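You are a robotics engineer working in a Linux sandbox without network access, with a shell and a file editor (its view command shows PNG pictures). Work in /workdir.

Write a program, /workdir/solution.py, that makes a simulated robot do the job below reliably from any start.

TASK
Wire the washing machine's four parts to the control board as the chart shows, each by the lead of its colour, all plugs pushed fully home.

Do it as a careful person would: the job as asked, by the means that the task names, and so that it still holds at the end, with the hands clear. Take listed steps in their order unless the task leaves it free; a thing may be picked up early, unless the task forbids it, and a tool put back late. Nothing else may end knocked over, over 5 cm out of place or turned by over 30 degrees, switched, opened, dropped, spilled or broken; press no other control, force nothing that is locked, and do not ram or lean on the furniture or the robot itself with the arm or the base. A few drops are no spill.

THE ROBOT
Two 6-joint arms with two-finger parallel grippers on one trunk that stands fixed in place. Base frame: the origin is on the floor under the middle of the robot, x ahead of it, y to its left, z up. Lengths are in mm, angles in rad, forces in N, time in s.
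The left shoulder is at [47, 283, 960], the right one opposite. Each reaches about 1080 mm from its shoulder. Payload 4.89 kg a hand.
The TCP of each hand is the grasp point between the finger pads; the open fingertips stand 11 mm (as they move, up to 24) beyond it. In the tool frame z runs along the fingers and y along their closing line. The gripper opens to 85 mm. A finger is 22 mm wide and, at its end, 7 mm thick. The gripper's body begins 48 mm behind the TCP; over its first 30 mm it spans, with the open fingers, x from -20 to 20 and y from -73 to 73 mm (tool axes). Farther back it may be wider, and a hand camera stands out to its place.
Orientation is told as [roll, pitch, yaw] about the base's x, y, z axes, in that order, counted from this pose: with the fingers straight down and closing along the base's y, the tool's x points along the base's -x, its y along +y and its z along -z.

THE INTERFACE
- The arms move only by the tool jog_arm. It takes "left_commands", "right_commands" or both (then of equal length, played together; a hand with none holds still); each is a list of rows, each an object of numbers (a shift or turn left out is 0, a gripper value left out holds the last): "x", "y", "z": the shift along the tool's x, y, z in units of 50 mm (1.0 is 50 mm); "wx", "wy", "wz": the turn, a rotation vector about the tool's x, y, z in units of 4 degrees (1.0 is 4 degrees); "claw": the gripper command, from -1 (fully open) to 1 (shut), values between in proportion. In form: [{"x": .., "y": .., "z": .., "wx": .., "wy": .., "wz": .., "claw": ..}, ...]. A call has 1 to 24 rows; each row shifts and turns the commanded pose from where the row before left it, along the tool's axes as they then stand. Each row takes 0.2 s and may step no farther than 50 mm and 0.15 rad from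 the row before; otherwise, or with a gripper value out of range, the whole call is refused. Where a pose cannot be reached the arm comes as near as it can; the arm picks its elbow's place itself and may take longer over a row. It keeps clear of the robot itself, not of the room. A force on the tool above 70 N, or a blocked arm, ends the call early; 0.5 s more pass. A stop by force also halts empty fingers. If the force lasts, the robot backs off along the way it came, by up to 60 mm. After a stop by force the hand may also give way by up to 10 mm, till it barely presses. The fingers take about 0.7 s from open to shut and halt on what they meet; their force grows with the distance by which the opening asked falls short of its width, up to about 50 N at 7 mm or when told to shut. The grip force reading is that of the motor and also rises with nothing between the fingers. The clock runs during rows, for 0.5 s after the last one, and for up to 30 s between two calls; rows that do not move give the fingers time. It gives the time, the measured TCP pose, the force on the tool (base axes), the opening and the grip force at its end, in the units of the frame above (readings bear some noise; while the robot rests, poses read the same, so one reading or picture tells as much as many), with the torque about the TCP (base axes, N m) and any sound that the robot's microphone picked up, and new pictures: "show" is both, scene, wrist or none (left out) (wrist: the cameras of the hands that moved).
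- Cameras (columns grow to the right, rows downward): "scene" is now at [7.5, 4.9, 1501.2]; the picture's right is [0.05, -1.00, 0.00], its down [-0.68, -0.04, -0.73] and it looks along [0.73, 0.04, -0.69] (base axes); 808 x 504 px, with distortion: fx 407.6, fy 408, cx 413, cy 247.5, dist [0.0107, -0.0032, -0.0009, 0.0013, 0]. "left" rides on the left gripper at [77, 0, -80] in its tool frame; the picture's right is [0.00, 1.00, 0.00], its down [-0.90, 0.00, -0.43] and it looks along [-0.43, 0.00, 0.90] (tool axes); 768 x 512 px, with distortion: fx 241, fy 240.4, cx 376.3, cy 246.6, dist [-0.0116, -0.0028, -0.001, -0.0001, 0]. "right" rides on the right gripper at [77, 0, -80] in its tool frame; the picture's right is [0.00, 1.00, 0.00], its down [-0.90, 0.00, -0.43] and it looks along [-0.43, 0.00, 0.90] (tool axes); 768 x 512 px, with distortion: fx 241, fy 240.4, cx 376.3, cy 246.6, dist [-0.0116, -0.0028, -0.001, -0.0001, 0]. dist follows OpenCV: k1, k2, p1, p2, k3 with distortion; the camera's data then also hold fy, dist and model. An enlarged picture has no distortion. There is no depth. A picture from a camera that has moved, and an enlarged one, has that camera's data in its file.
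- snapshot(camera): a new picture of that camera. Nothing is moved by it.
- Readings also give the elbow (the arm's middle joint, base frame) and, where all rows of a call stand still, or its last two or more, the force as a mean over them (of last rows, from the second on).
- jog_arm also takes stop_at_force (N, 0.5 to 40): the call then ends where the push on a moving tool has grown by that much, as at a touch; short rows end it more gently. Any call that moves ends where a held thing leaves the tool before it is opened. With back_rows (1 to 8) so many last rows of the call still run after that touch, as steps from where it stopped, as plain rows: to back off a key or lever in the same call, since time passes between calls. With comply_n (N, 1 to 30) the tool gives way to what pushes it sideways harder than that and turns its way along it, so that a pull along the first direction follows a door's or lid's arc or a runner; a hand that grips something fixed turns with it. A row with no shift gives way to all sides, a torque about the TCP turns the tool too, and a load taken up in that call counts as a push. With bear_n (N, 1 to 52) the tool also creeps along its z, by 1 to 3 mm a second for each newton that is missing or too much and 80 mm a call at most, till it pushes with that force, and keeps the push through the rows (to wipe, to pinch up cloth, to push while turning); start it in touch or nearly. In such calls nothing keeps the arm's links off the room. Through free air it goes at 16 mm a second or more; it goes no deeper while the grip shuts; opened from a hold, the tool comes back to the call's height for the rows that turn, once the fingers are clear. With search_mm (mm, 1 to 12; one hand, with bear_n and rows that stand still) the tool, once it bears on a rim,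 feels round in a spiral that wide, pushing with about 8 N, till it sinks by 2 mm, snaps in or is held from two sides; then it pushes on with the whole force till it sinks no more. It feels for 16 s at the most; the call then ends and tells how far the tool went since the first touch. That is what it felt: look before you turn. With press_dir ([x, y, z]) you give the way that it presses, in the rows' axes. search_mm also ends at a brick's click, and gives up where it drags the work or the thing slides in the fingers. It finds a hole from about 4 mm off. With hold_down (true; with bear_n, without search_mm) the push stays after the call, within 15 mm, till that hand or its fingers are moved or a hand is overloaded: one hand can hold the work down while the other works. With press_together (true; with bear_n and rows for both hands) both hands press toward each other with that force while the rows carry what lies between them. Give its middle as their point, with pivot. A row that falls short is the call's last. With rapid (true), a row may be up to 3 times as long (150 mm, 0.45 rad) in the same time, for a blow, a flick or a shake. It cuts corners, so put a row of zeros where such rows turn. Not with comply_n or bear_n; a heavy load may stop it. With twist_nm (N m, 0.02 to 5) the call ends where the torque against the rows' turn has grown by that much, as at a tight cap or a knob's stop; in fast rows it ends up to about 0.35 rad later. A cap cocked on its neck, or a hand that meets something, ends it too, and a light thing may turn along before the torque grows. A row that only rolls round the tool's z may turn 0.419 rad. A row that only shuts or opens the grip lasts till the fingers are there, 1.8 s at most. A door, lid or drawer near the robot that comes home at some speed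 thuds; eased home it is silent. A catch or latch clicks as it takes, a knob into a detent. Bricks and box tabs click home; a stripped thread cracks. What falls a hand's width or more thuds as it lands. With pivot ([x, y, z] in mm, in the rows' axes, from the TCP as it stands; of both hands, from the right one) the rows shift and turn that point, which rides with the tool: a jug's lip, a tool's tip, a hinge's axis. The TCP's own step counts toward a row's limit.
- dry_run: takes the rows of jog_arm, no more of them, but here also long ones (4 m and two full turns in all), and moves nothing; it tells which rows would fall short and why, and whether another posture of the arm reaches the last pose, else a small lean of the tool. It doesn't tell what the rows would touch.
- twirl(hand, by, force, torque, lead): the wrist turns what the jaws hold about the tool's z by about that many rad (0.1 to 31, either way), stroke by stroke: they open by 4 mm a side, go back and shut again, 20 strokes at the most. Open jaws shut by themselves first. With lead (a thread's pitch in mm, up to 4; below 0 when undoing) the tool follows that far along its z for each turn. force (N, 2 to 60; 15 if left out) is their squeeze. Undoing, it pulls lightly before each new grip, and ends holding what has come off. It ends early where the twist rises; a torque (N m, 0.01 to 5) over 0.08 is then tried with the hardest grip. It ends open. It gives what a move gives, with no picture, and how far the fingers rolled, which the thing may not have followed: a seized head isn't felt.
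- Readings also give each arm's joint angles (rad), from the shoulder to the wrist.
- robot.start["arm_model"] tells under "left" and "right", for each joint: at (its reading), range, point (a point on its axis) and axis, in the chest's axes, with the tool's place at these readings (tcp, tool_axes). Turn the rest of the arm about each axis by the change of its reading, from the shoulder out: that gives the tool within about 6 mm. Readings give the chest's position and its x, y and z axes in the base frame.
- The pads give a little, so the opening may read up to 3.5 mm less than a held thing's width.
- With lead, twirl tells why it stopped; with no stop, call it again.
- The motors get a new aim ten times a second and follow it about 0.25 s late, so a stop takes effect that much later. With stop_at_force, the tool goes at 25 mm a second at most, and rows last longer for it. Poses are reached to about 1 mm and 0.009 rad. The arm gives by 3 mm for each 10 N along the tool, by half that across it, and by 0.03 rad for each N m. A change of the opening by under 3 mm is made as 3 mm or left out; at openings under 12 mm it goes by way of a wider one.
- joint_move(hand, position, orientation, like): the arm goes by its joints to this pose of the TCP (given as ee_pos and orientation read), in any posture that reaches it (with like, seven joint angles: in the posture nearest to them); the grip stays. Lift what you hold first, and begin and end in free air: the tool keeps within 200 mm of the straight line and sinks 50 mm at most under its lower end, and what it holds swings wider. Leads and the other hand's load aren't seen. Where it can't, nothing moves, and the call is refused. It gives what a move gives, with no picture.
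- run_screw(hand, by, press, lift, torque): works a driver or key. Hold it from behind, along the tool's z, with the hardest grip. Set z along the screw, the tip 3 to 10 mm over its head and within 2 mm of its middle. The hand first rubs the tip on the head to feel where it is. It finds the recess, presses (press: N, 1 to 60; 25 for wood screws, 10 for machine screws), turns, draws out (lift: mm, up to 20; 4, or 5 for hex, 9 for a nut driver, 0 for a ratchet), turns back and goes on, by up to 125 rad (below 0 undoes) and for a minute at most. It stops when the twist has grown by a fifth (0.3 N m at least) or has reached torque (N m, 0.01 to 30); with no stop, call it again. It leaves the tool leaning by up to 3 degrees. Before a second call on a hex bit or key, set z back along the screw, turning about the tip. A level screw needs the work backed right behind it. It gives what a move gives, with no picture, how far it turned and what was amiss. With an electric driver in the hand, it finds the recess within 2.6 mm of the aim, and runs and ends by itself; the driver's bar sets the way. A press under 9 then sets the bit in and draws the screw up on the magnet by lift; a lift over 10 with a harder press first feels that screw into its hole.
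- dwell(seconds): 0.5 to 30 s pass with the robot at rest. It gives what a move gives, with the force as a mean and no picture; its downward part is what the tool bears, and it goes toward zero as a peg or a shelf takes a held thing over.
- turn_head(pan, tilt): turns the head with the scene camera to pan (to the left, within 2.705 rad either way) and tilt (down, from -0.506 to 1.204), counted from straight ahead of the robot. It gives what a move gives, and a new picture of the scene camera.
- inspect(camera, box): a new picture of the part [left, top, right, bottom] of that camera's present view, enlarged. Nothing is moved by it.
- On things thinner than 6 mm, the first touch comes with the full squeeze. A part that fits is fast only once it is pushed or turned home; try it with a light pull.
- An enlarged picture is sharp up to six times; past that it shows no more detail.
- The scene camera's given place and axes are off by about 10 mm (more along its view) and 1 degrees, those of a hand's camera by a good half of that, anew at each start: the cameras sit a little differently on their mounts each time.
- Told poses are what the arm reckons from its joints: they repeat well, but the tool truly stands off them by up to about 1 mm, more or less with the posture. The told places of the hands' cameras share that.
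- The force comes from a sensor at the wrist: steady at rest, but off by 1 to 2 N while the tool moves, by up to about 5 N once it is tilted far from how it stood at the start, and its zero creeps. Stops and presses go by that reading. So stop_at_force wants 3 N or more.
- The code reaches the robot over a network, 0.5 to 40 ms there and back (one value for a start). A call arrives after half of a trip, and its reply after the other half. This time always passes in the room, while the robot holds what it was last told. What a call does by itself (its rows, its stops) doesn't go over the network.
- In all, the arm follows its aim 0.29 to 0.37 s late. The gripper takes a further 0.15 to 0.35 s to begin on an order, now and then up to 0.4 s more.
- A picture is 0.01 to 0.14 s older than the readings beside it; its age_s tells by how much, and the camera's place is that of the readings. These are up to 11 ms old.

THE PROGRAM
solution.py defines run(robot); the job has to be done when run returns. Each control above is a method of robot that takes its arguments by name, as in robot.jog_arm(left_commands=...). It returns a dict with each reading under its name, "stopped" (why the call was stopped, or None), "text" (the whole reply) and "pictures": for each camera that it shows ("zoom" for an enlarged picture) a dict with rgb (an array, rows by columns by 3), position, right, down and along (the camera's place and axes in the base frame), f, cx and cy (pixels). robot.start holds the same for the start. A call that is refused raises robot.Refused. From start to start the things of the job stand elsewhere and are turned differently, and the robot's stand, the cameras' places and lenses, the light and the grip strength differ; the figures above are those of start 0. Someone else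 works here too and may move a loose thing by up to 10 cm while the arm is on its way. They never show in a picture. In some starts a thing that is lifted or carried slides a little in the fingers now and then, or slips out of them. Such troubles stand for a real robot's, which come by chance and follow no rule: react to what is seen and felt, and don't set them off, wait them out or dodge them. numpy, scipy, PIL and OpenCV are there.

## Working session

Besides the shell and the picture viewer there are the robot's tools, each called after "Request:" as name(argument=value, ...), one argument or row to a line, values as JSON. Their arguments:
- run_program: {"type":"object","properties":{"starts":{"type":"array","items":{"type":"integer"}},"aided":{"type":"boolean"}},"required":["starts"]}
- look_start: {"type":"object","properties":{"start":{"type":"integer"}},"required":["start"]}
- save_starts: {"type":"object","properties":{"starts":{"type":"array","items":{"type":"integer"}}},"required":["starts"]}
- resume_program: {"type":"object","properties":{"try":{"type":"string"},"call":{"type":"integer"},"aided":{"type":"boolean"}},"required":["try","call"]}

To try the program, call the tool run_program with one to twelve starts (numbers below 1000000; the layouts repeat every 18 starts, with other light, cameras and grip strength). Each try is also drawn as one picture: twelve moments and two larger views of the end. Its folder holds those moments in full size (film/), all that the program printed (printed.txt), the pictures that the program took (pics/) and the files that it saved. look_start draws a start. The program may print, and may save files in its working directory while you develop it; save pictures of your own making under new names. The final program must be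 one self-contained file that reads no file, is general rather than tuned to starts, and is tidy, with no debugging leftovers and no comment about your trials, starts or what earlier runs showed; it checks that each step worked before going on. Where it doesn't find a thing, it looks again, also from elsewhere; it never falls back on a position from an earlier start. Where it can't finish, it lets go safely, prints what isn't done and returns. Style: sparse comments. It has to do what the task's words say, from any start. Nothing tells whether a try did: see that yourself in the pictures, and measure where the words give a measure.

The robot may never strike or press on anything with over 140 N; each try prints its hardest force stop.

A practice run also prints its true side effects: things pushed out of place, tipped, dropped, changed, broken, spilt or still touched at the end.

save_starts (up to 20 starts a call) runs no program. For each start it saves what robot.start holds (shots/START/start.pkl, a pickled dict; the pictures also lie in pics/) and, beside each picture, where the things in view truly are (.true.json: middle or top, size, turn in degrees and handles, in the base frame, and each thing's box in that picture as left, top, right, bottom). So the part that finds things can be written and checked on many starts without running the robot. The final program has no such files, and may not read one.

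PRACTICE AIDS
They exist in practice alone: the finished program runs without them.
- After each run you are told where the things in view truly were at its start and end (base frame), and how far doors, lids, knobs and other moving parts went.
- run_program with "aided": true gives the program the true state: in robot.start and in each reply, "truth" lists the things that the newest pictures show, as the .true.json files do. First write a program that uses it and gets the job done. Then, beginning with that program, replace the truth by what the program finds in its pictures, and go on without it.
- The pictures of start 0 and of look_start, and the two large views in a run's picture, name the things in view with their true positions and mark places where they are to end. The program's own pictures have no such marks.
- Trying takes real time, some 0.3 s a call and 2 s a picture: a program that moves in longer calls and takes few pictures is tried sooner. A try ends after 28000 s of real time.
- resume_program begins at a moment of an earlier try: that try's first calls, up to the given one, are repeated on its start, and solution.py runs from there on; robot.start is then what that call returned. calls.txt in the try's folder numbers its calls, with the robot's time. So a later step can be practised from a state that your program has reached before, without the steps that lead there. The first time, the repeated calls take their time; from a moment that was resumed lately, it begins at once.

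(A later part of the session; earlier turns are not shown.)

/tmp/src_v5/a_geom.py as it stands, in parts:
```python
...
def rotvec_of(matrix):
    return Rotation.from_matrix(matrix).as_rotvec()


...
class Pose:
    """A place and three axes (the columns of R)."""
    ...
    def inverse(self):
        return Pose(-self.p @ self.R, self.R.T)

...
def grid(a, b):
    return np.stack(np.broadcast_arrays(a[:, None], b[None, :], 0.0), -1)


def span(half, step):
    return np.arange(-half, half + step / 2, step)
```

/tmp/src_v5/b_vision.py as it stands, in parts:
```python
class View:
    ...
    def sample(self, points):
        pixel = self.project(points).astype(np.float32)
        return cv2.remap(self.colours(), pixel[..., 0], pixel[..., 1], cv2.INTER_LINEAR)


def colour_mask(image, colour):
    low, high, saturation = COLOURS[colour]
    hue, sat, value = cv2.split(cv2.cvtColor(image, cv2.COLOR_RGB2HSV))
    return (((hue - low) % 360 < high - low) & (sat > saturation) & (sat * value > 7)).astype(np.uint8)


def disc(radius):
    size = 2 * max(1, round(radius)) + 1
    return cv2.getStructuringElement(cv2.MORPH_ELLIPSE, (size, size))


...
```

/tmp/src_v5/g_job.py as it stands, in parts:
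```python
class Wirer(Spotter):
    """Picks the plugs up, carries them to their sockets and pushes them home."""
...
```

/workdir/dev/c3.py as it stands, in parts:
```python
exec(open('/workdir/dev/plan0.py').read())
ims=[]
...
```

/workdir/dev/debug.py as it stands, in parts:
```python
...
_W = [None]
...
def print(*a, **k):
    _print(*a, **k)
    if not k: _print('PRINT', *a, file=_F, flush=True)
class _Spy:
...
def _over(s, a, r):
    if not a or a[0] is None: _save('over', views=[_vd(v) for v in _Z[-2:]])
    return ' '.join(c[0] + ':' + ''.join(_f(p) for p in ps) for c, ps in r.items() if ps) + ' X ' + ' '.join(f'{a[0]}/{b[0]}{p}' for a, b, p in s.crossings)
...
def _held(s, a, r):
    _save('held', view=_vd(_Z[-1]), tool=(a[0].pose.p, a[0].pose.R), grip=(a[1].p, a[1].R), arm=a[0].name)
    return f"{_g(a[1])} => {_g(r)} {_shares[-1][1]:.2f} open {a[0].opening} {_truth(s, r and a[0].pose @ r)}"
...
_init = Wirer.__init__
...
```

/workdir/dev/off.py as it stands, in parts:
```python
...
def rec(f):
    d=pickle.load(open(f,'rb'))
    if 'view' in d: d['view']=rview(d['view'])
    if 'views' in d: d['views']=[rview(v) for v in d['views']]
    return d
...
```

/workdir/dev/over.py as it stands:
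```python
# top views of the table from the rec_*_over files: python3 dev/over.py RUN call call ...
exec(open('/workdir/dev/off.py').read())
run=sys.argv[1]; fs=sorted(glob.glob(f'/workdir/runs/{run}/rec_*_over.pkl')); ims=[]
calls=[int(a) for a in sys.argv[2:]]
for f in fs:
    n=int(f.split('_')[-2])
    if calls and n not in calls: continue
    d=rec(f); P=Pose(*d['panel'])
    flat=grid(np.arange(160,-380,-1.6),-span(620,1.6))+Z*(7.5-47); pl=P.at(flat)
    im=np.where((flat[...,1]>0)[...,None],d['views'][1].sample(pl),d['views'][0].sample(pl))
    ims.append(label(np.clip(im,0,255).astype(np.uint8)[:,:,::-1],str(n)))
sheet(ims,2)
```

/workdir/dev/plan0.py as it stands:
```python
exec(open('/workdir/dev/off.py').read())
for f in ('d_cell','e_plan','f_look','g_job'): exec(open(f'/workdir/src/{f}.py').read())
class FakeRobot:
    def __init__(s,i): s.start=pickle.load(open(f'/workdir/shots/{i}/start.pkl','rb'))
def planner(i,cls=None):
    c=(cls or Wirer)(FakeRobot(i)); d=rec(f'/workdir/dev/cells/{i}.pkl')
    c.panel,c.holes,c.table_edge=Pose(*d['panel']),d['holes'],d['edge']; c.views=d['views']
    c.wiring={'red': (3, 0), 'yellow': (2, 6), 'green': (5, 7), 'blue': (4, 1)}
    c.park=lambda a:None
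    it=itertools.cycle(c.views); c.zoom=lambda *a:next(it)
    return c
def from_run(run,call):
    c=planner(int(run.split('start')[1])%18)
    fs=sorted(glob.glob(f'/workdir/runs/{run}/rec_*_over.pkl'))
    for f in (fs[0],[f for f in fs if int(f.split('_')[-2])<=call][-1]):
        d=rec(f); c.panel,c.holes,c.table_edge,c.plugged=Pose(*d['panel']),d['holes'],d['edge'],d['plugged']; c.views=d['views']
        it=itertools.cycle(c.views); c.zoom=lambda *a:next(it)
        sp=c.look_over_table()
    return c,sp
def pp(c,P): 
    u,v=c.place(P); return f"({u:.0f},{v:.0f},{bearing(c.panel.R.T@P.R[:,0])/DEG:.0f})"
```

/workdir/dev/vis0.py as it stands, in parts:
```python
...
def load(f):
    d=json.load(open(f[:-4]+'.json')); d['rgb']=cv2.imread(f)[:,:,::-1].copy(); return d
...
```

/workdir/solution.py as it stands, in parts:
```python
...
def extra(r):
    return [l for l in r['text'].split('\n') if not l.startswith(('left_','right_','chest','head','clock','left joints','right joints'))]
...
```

View /workdir/v/a.png

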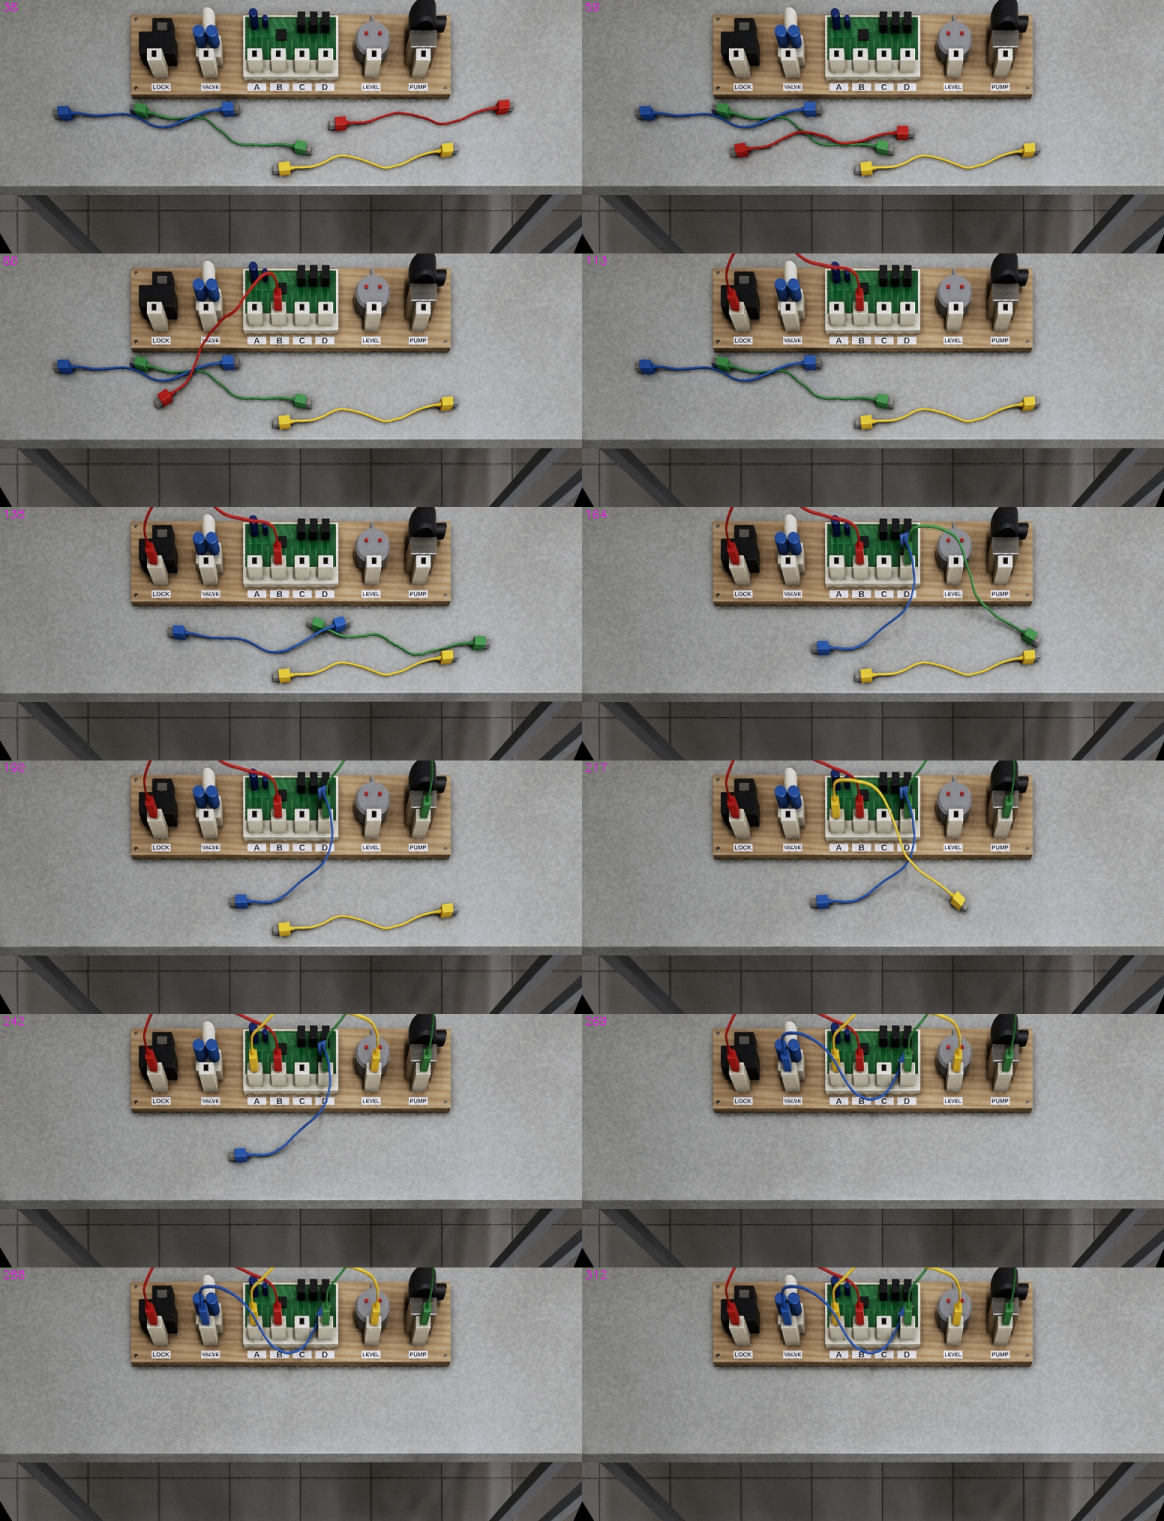

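Request:
save_starts(
  starts=[20,22,26],
)

```text
shots/20: start.pkl, pics/000_scene.true.json, pics/000_right.true.json, pics/000_left.true.json
shots/22: start.pkl, pics/000_scene.true.json, pics/000_right.true.json, pics/000_left.true.json
shots/26: start.pkl, pics/000_scene.true.json, pics/000_right.true.json, pics/000_left.true.json
```

```bash
cd /workdir && ls runs/020_start20/pics | head -5; cat runs/020_start20/pics/$(ls runs/020_start20/pics | grep json | head -1) | head -c 600; echo; sed -n '232,246p' runs/020_start20/calls.txt | cut -c1-150; python3 - <<'E'
import pickle
s=pickle.load(open('/workdir/shots/0/start.pkl','rb')); print(list(s)); print({k:type(v) for k,v in s['pictures']['left'].items()})
E
```

```text
000_left.json
000_left.png
000_right.json
000_right.png
000_scene.json
{"position": [447.8, 194.3, 1088.5], "right": [0.0002, 1.0, 0.0002], "down": [0.9036, -0.0002, 0.4285], "along": [0.4285, 0.0001, -0.9036], "f": 241.0, "cx": 376.3, "cy": 246.6, "fy": 240.4, "dist": [-0.0116, -0.0028, -0.001, -0.0001, 0], "model": "radial", "age_s": 0.039}
232 535.5 s jog_arm
233 535.5 s inspect
234 537.9 s jog_arm
235 541.7 s jog_arm
236 544.4 s jog_arm
237 546.1 s jog_arm
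238 547.4 s jog_arm
239 549.1 s jog_arm
240 554.7 s jog_arm
241 557.0 s jog_arm
242 562.2 s jog_arm
243 562.2 s inspect
244 562.2 s inspect
245 569.1 s jog_arm
246 569.2 s inspect
['stopped', 'text', 'clock', 'left_ee_pos', 'left_orientation', 'left_wrist_force', 'left_torque', 'left_opening', 'left_finger_force', 'left_joint angles', 'left_elbow', 'right_ee_pos', 'right_orientation', 'right_wrist_force', 'right_torque', 'right_opening', 'right_finger_force', 'right_joint angles', 'right_elbow', 'chest position', 'chest axes', 'head pan, tilt', 'pictures', 'arm_model']
{'position': <class 'numpy.ndarray'>, 'right': <class 'numpy.ndarray'>, 'down': <class 'numpy.ndarray'>, 'along': <class 'numpy.ndarray'>, 'f': <class 'float'>, 'cx': <class 'float'>, 'cy': <class 'float'>, 'fy': <class 'float'>, 'dist': <class 'numpy.ndarray'>, 'model': <class 'str'>, 'age_s': <class 'float'>, 'rgb': <class 'numpy.ndarray'>}
```

```bash
cd /workdir && cat > dev/mkresume.py <<'E'
# python3 dev/mkresume.py RUN CALL [extra.py]: solution.py that goes on from that moment with the run's knowledge
import os,base64,zlib
exec(open('/workdir/dev/plan0.py').read())
run,call=sys.argv[1],int(sys.argv[2]); n=int(run.split('start')[1])
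base=os.environ.get('BASE',run)
c,_=from_run(base,10000 if base!=run else call)
st=pickle.load(open(f'/workdir/shots/{n if os.path.exists(f"/workdir/shots/{n}") else n%18}/start.pkl','rb'))
for k,p in st['pictures'].items():
    j=json.load(open(f'/workdir/runs/{base}/pics/000_{k}.json'))
    st['pictures'][k]={**j,'rgb':p['rgb'].shape}
def plain(v): return v.tolist() if isinstance(v,np.ndarray) else {k:plain(x) for k,x in v.items()} if isinstance(v,dict) else v
mounts,bal={},{}
def note(name,v):
    m=v.told.inverse()@v.pose; mounts[name]=np.r_[m.p,rotvec_of(m.R)]; bal[name]=v.balance
note('scene',c.views[0])
for f in sorted(glob.glob(f'/workdir/runs/{base}/rec_*_held.pkl')):
    d=rec(f); note(d['arm'],d['view'])
plugged=eval(os.environ['PLUGGED']) if 'PLUGGED' in os.environ else c.plugged
S=dict(start=plain(st),mounts=plain(mounts),bal=plain(bal),panel=(c.panel.p.tolist(),c.panel.R.tolist()),holes=c.holes.tolist(),edge=float(c.table_edge),
       plugged=plugged,wiring=c.wiring,call=call,fixtures={k:cv2.imencode('.png',m)[1].tobytes() for k,m in c.fixtures.items()})
blob=base64.b64encode(zlib.compress(repr(S).encode())).decode()
code=''.join(open(f).read() for f in sorted(glob.glob('/workdir/src/*.py')))+open('/workdir/dev/debug.py').read()+f'''
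import base64,zlib
def _init3(self, robot):
    S=eval(zlib.decompress(base64.b64decode({blob!r})))
    for p in S['start']['pictures'].values(): p['rgb']=np.zeros(p['rgb'],np.uint8)
    spy=_Spy(robot); spy.start=S['start']; spy.n=S['call']; _init(self,spy); _W[0]=self
    for a in self.arms: a.reply=robot.start if 'left_ee_pos' in robot.start else robot.dwell(seconds=0.5); a.aim=a.pose
    self.mounts.update({{k:np.array(v) for k,v in S['mounts'].items()}}); self.balances.update({{k:np.array(v) for k,v in S['bal'].items()}})
    self.panel,self.holes,self.table_edge,self.plugged,self.wiring=Pose(*S['panel']),np.array(S['holes']),S['edge'],S['plugged'],S['wiring']
    self.fixtures={{k:cv2.imdecode(np.frombuffer(b,np.uint8),0) for k,b in S['fixtures'].items()}}
Wirer.__init__=_init3
'''+''.join(open(f).read() for f in sys.argv[3:])
open('/workdir/solution.py','w').write(code); print(plugged,list(mounts))
E
for a in "020_start20 371" "020_start26 442" "018_start0 269"; do set -- $a; sed -n "$(($2-3)),$(($2))p" runs/$1/calls.txt | tr '\n' ';'; echo; done
python3 dev/over.py 020_start26 207 247 343 397 442
```

```text
368 840.2 s jog_arm;369 845.3 s jog_arm;370 845.4 s inspect;371 845.4 s inspect;
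439 1004.9 s jog_arm;440 1009.9 s jog_arm;441 1009.9 s inspect;442 1009.9 s inspect;
266 615.1 s jog_arm;267 620.0 s jog_arm;268 620.1 s inspect;269 620.1 s inspect;
```

View /workdir/v/a.png

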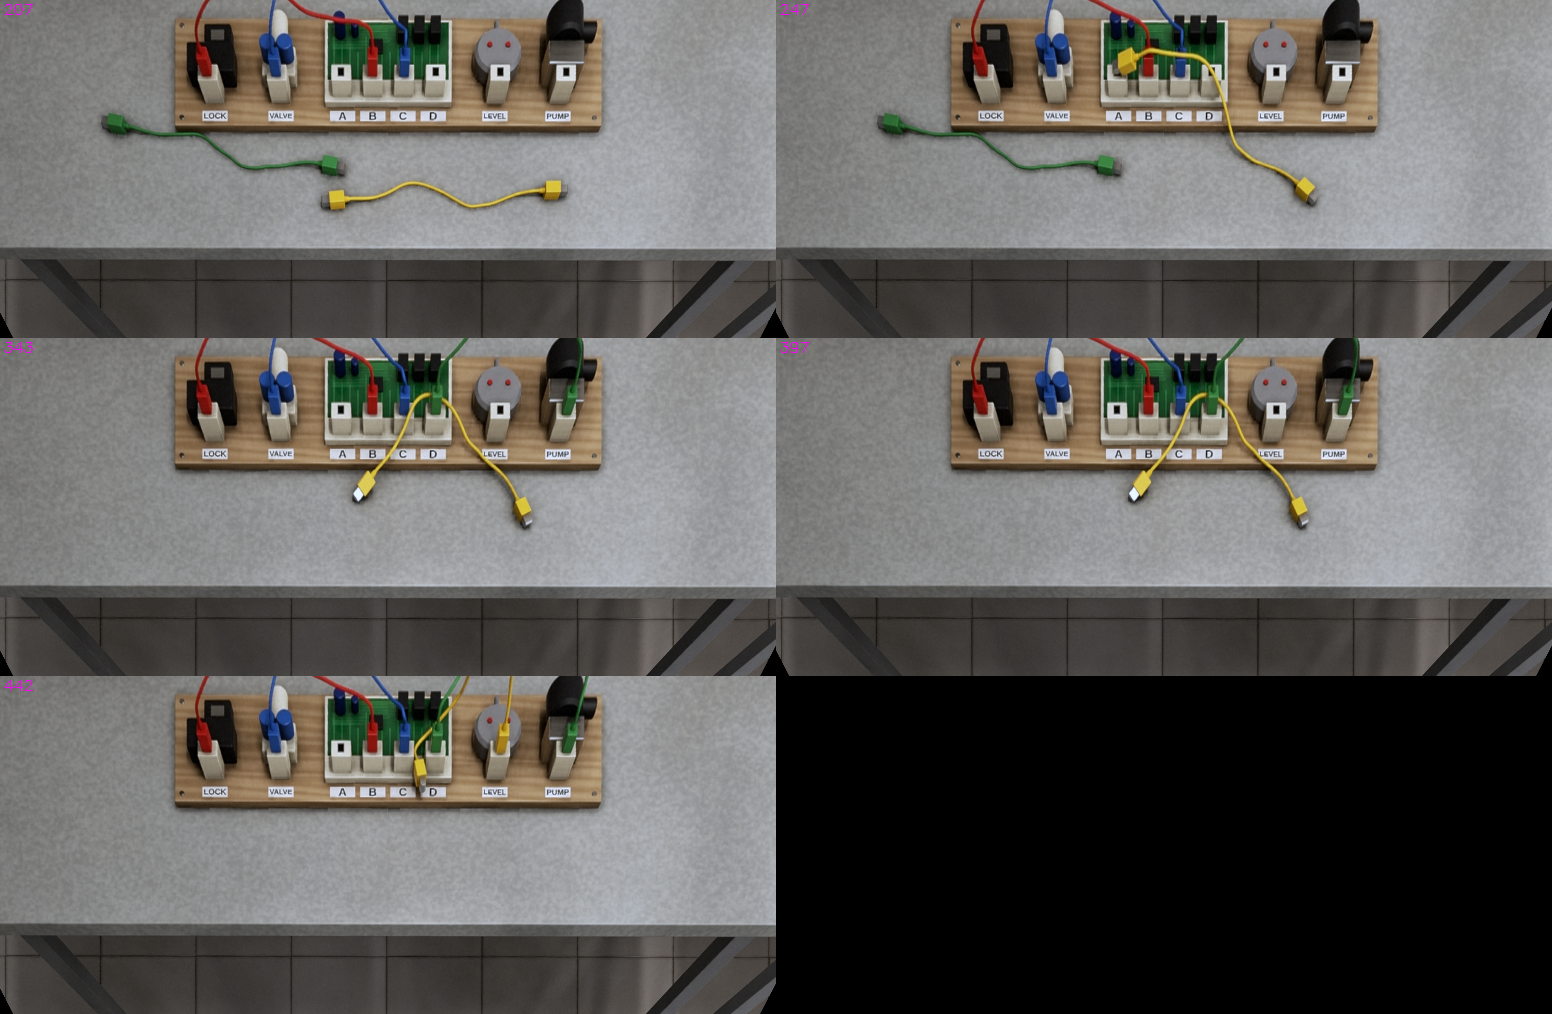

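```bash
cd /workdir && cat > dev/s1.py <<'E'
exec(open('/workdir/dev/plan0.py').read())
flat = grid(np.arange(-400, 170, 1.0), span(680, 1.0)) + Z * (BODY[2] - SOCKET_OVER_TABLE)
over_panel = (flat[..., 0] > PANEL_FRONT + 3) & (abs(flat[..., 1]) < PANEL_END + 25)
zone=(flat[...,0]>-10)&(flat[...,0]<110)&(abs(flat[...,1])<PANEL_END-20)
wiring={'red': (3, 0), 'yellow': (2, 6), 'green': (5, 7), 'blue': (4, 1)}
for R in sys.argv[1:]:
    fix={}; out=[]
    for f in sorted(glob.glob(R+'/rec_*_over.pkl'))[:16]:
        d=rec(f); P=Pose(*d['panel']); pl=P.at(flat)
        im=np.where((flat[...,1]>0)[...,None],d['views'][1].sample(pl),d['views'][0].sample(pl))
        for col in COLOURS:
            m=cv2.morphologyEx(colour_mask(im,col),cv2.MORPH_CLOSE,disc(1))
            m&=1-fix.setdefault(col,cv2.dilate(m&over_panel,disc(3))&(abs(flat[...,1])<PANEL_END))
            if not any(k in d['plugged'] for k in wiring[col]):
                n=int((cv2.morphologyEx(m,cv2.MORPH_OPEN,disc(1))&zone).sum())
                if n>5: out.append(f"{d['call']}{col[0]}:{n}")
    print(R[5:],*out,flush=True)
E
python3 dev/s1.py runs/020_* runs/019_* runs/018_*
```

```text
020_start19 65y:10 92y:10 140y:11 204y:8 278y:8
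020_start20 244g:431 263y:94 263g:1000 284y:81 284g:1002 311g:997 337g:988
020_start22
020_start23
020_start24
020_start26 247y:2497 269y:2501 299y:1268 317y:1266 343y:1267 361y:1273 379y:1279 397y:1282
020_start28
020_start29
020_start30
020_start32
020_start34
020_start35
019_start18
019_start33
018_start0 164b:834 190b:815 217b:854 242b:804
018_start3
018_start4 92r:1949 101r:1943 110r:1936 130r:1978 149r:1883 168r:2361 189r:2321 217r:2297 242r:2296 269r:2183 295r:2147 316r:2145 343r:1821 369r:1851
```

```bash
cd /workdir && grep -A12 -m1 '^\[129 ' runs/020_start23/trace.txt | cut -c1-250; sed -n '128,141p' runs/020_start23/calls.txt | tr '\n' ';'; echo; grep -B8 -A3 'press_on_back' runs/020_start22/trace.txt | cut -c1-220; grep -h -c 'b52\|\] 52 ' runs/020*/trace.txt | tr '\n' ' '; grep -h -B1 -A0 '\] 20 ' runs/020*/trace.txt | cut -c1-140
```

```text
128 295.4 s jog_arm;129 299.0 s jog_arm;130 301.4 s jog_arm;131 307.9 s jog_arm;132 309.5 s jog_arm;133 311.2 s jog_arm;134 312.4 s jog_arm;135 314.1 s jog_arm;136 316.9 s jog_arm;137 318.1 s jog_arm;138 319.9 s jog_arm;139 321.1 s jog_arm;140 322.8 s jog_arm;141 328.2 s jog_arm;
[422 939s] pick  -> r58w15 open 15.2 F 42.3 dgrip [-0.8  0.  -0.1]
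[425 948s] measure_grip  -> [-3.3  0.  24.7] 32.0 => [-4.2  0.6 24.1] 33.4 0.81 open 15.2 
      [428]  [ 823.7 -179.8  828.6] F [-4.9  1.2  2.5] o 15.2 stopped in row 9 (right hand): the force on the tool changed by as much as was asked; the 
      [429] 20 [ 821.2 -179.7  820.5] F [-3.2  0.9  4.4] o 15.2 the right tool went since the first touch: [-2.2, 0.2, -7.1] / stopped in row 3 (right hand): it sank and bears again, or is held from two sides; the com
[429 959s] enter  -> True tip [-0.2  0.5 -8.2] spare 248
      [430] 30 [ 820.7 -179.6  820.1] F [-10.2  -1.5  29.4] o 15.2 
      [431] 38 [ 820.6 -179.9  819.8] F [-11.7  -1.6  37.5] o 15.2 
      [436] 52 [ 836.1 -180.2  835.3] F [-5.9 -1.9 50.6] o 8.8 heard: snap
[437 978s] press_on_back  -> corner [ 1.6 -0.2 23.8] open 8.0
[440 987s] push_home  -> 6 snap True
[443 996s] gap_under  -> 0 -0.19 0.81
[443 996s] is_home (0, red) -> True
0 1 1 1 0 1 0 0 0 0 0 0       [356]  [ 841.1 -396.4  828.7] F [-2.3 -0.5  1.5] o 18.1 stopped in row 9 (right hand): the force on the tool changed by as much as was
      [357] 20 [ 840.6 -398.5  821. ] F [-0.9  1.3  2. ] o 18.1 the right tool went since the first touch: [-0.6, -2.1, -7.6] / stopped in r
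--
      [428]  [ 823.7 -179.8  828.6] F [-4.9  1.2  2.5] o 15.2 stopped in row 9 (right hand): the force on the tool changed by as much as was
      [429] 20 [ 821.2 -179.7  820.5] F [-3.2  0.9  4.4] o 15.2 the right tool went since the first touch: [-2.2, 0.2, -7.1] / stopped in ro
--
      [130]  [840.8 -54.1 828.9] F [-2.1 -1.2 -0.9] o 17.8 stopped in row 9 (right hand): the force on the tool changed by as much as was as
      [131] 20 [840.3 -55.7 821. ] F [-2.9 -0.8 -0.6] o 17.8 the right tool went since the first touch: [-0.1, -2.0, -6.5] / stopped in row 
--
      [256]  [839.7 270.7 836. ] F [-0.1 -0.1  0.6] o 18.1 stopped in row 8 (left hand): the force on the tool changed by as much as was ask
      [257] 20 [840.1 271.3 829.1] F [-0.2 -0.3  1. ] o 18.1 the left tool went since the first touch: [0.5, 0.6, -6.9] / stopped in row 3 (
```

```bash
cd /workdir && grep -B2 -A12 -m1 '^ *\[130\]' runs/020_start23/trace.txt | cut -c1-200;  grep -B2 -A8 -m1 '^ *\[256\]' runs/020_start3[0245]/trace.txt -h | cut -c1-200; grep -B2 -A7 -m1 '^ *\[356\]' runs/020_start20/trace.txt -h | cut -c1-200; grep -h '\] 30 ' runs/020*/trace.txt | grep snap | awk -F'F ' '{print $2}' | cut -c1-20 | tr '\n' ' ' | cut -c1-900
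```

```text
[124 286s] pick  -> r58w18 open 17.8 F 46.6 dgrip [-0.6 -0.  -0.5]
[127 293s] measure_grip  -> [-4.4 -0.  25.2] 32.0 => [-4.9 -0.2 25. ] 32.4 0.89 open 17.8 
      [130]  [840.8 -54.1 828.9] F [-2.1 -1.2 -0.9] o 17.8 stopped in row 9 (right hand): the force on the tool changed by as much as was asked; the 
      [131] 20 [840.3 -55.7 821. ] F [-2.9 -0.8 -0.6] o 17.8 the right tool went since the first touch: [-0.1, -2.0, -6.5] / stopped in row 3 (right hand): it sank and bears again, or is held from two
[131 308s] enter  -> True tip [-0.4  0.4 -8.6] spare 114
      [132] 30 [840.7 -56.1 820.5] F [-9.6 -2.6 29.8] o 17.8 
      [133] 38 [840.7 -56.2 820.2] F [-13.   -2.8  39.1] o 17.8 
      [138] 52 [841.  -41.7 836.2] F [-6.2 -4.9  0.3] o 8.0 heard: snap / stopped in row 7 (right hand): the force on the tool passed its limit at 70 N (the reading
[139 321s] press_on_back  -> corner [ 0.1 -0.4 23.4] open 8.0
[142 331s] push_home  -> 3 snap True
[145 336s] look_over_table  -> r:(-132,261,8|124,0,0) y:(-21,-474,7|-68,1,0)(-140,-148,7|112,1,-1) g:(-85,433,8|92,0,0)(-72,86,7|-87,-0,0) X r/g[-100.  215.]
[145 336s] ATTEMPT (red, (-132,261,8|124,0,0), None)
[151 346s] locate ((-133,262,8|123,-1,0), 0.67) 
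[151 346s] Move(1.4 l52w18 0)
[154 354s] look_again  -> [ 0.1 -1.6 -0. ] 0.82 
[250 564s] pick  -> l58w18 open 18.1 F 39.6 dgrip [0.6 0.  0.3]
[253 570s] measure_grip  -> [-3.2  0.  25.9] 32.0 => [-2.8  0.7 26.3] 19.9 0.68 open 18.1 
      [256]  [839.7 270.7 836. ] F [-0.1 -0.1  0.6] o 18.1 stopped in row 8 (left hand): the force on the tool changed by as much as was asked; the c
      [257] 20 [840.1 271.3 829.1] F [-0.2 -0.3  1. ] o 18.1 the left tool went since the first touch: [0.5, 0.6, -6.9] / stopped in row 3 (left hand): it sank and bears again, or is held from two sid
[257 585s] enter  -> True tip [ 0.6 -1.7 -5.7] spare 141
      [258] 30 [841.  272.7 826.5] F [-7.6  2.6 26.7] o 18.1 
      [259] 38 [840.1 273.9 819.5] F [-13.    6.   36.1] o 18.1 heard: snap
[263 599s] push_home  -> 1 snap True
[266 604s] look_over_table  -> g:(32,-67,20|163,0,-0) b:(-140,-84,8|-130,0,0)(43,181,20|-169,-0,-0) X 
[266 604s] ATTEMPT (blue, (-140,-84,8|-130,0,0), None)
[272 614s] locate ((-140,-85,8|-129,-1,-0), 0.69) 
[350 798s] pick  -> r58w18 open 18.1 F 41.3 dgrip [-0.1 -0.   0.1]
[353 805s] measure_grip  -> [-3.8 -0.  25.7] 32.0 => [-4.1  0.8 25.2] 34.0 0.85 open 18.1 
      [356]  [ 841.1 -396.4  828.7] F [-2.3 -0.5  1.5] o 18.1 stopped in row 9 (right hand): the force on the tool changed by as much as was asked; the 
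      [357] 20 [ 840.6 -398.5  821. ] F [-0.9  1.3  2. ] o 18.1 the right tool went since the first touch: [-0.6, -2.1, -7.6] / stopped in row 3 (right hand): it sank and bears again, or is held from 
[357 817s] enter  -> True tip [-0.3  0.1 -7.8] spare 131
      [358] 30 [ 840.7 -399.1  820.6] F [-8.2  2.7 30.2] o 18.1 
      [359] 38 [ 840.8 -399.3  820.2] F [-10.1   3.5  36.4] o 18.1 
      [364] 52 [ 840.6 -383.7  835.4] F [-12.3   6.2  51.4] o 8.4 heard: snap
[365 830s] press_on_back  -> corner [ 0.6  1.4 24.6] open 8.0
[368 840s] push_home  -> 7 snap True
[-8.9 -0.1 25.9] o 1 [-1.9 -0.8 27. ] o 1 [-7.8  0.8 27.9] o 1 [-5.  -0.3 23.7] o 1 [-2.2 -4.9 27.5] o 1 [-8.1  0.9 25.8] o 1 [-1.3 -2.3 27.4] o 1 [-8.5  0.1 28. ] o 1 [-5.3  0.6 29.8] o 1 [-3.6 -4.  28.2] o 1 [-5.8 -2.2 23.7] o 1 [-5.6 -1.6 26.9] o 1 [-3.3 -2.6 27.4] o 1 [-8.3  2.2 29.4] o 1 [-7.5 -1.2 24.8] o 1 [-6.5 -1.2 29.5] o 1 [-7.5 -0.9 23.7] o 1 [-0.5  1.9 26.5] o 1 [-1.8  4.2 24. ] o 1 [-8.2  1.7 26.5] o 1 [-7.  -1.3 29.9] o 1 [-7.2  0.8 27.3] o 1 [-8.4 -3.  15.4] o 1 [-6.6  1.  26.3] o 1 [-5.7  2.5 26.5] o 1 [-9.  -1.6 28.5] o 1 [-2.3 -2.4 27.8] o 1 [-3.4  1.1 28.7] o 1 [-10.3  -4.4  27.4]  [-9.1  2.9 23.1] o 1 [-7.7 -1.7 21.8] o 1 [-7.1 -1.6 21.4] o 1 [-5.5 -0.8 27.6] o 1 [-5.4 -0.7 25.5] o 1 [-9.   1.5 25.6] o 1 [-9.4 -2.3 28.5] o 1 [-8.5 -1.3 29.1] o 1 [-6.3 -0.9 26.6] o 1 [-8.1 -1.  28.2] o 1 [-8.5 -1.5 24.9] o 1 [-6.   1.9 21.8] o 1 [-6.9  0.4 27.5] o 1 [-5.7  0.7 26.2] o
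```

```bash
cd /workdir && for r in runs/019* runs/020*; do echo -n "${r:5} "; grep gap_under $r/trace.txt | tail -9 | awk '{printf "%s:%s ", $5,$6}'; echo; done; ls runs/020_start22 | grep -v rec_; python3 dev/sum.py runs/020_start{30,32,34,35} | grep -v 'e-[678] b30 <snap>$' | grep -v 'o1[78]\..$' | cut -c1-330
```

```text
019_start18 0:0.26 1:0.08 2:-0.07 3:-0.31 4:0.58 5:-0.11 6:-0.01 7:0.32 
019_start33 0:0.00 1:0.53 2:0.34 3:0.47 4:0.55 5:-0.20 6:0.21 7:0.74 
020_start19 0:0.00 1:0.19 2:0.57 3:0.57 4:0.74 5:0.43 6:0.31 7:0.74 
020_start20 
020_start22 7:0.35 0:-0.19 1:-0.02 2:1.47 3:-0.00 4:-0.14 5:0.38 6:0.09 7:0.60 
020_start23 0:-0.31 1:-0.09 2:-0.13 3:-0.37 4:-0.13 5:0.09 6:0.01 7:0.19 
020_start24 0:-0.01 1:0.36 2:0.53 3:0.70 4:0.57 5:1.04 6:0.86 7:1.03 
020_start26 2:8.68 2:None 2:None 
020_start28 0:0.32 1:-0.32 2:-0.09 3:0.10 4:0.33 5:0.40 6:0.31 7:0.51 
020_start29 0:0.61 1:0.52 2:0.63 3:1.04 4:0.72 5:0.48 6:0.70 7:0.34 
020_start30 0:0.32 1:0.21 2:0.10 3:-0.06 4:0.44 5:0.56 6:0.57 7:0.85 
020_start32 0:-0.01 1:0.23 2:0.47 3:0.20 4:0.62 5:0.90 6:0.60 7:0.54 
020_start34 0:-0.24 1:-0.19 2:-0.35 3:-0.48 4:-0.49 5:-0.49 6:0.21 7:-0.04 
020_start35 0:0.15 1:0.20 2:0.17 3:0.17 4:2.10 5:1.51 6:0.82 7:0.74 
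calls.txt
film
film.png
pics
printed.txt
solution.py
trace.txt
== runs/020_start30 PRINT all four leads are wired
@267 r (-140,277,8|122,0,0)0.64 0.1 l58w18 0 la0.78 o17.9 mg0.84 e-6 b30 <snap> g0:0.32/0.67 g1:0.21/0.71 g2:0.10/0.74 g3:-0.06/0.76 g4:0.44/0.80 g5:0.56/0.79 g6:0.57/0.80 g7:0.85/0.72 !! all four leads are wired
== runs/020_start32 PRINT all four leads are wired
@38 g (-162,-10,8|-94,0,1)0.70 2.7 r58w18 7 la0.84 o17.9 STOP@51(the held thing left the tool; the comman) !! the plug has slipped out of the fingers
@229 b (-117,-82,8|-123,-0,-0)0.73 1.8 r40w18 4 la0.86 o17.9 mg0.89 e-6 b30 <snap> STOP@251 STOP@252
@305 y (-122,-183,9|-123,-0,-0)0.71 0.3 r52w18 6 la0.89 o17.9 mg0.83 e-7 b30 <snap> g0:-0.01/0.80 g1:0.23/0.70 g2:0.47/0.74 g3:0.20/0.78 g4:0.62/0.79 g5:0.90/0.82 g6:0.60/0.76 g7:0.54/0.74 !! all four leads are wired
== runs/020_start34 PRINT all four leads are wired
@237 b (-135,63,8|85,0,-0)0.73 2.2 l58w18 1 la0.74[-0.8, -2.3] o18.1 tip-12 mg0.68 STOP@256 b20 STOP@257(it sank and bears again, or is held from) e-6True[0.6, -1.7] b30 b38 <snap>
@266 b (-140,-85,8|-129,-1,-0)0.69 2.3 l58w18 4 la0.82 o18.1 STOP@280(the held thing left the tool; the comman) !! the plug has slipped out of the fingers
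@285 b (-113,-94,8|-137,-6,0)0.76 2.4 l52w18 4 la0.86 o18.1 mg0.85 e-8 b30 <snap> g0:-0.24/0.79 g1:-0.19/0.79 g2:-0.35/0.81 g3:-0.48/0.81 g4:-0.49/0.79 g5:-0.49/0.78 g6:0.21/0.79 g7:-0.04/0.74 !! all four leads are wired
== runs/020_start35 PRINT all four leads are wired
@38 b (-201,45,8|-93,0,0)0.75 4.4 r46w18 4 la0.86[-0.0, -1.8] o18.0 mg0.83 e-7True[-0.1, 1.6] b30 <snap>
@114 g (-154,-15,8|88,0,-1)0.69 2.8 l40w18 5 la0.78 o18.0 mg0.68 e-7 b30 <snap> STOP@138 STOP@139
@265 r (-128,-23,8|-87,-0,1)0.75 0.7 r52w18 3 la0.83[-1.0, -1.8] o18.0 mg0.89 e-7 b30 <snap> STOP@288 STOP@289 STOP@290 STOP@291 STOP@292 STOP@293
@296 r (-140,278,8|120,-0,0)0.70 0.1 l58w18 0 la0.83 o18.0 mg0.87 e-8 b30 <snap> g0:0.15/0.79 g1:0.20/0.80 g2:0.17/0.80 g3:0.17/0.83 g4:2.10/0.81 g5:1.51/0.80 g6:0.82/0.81 g7:0.74/0.83 !! all four leads are wired
```

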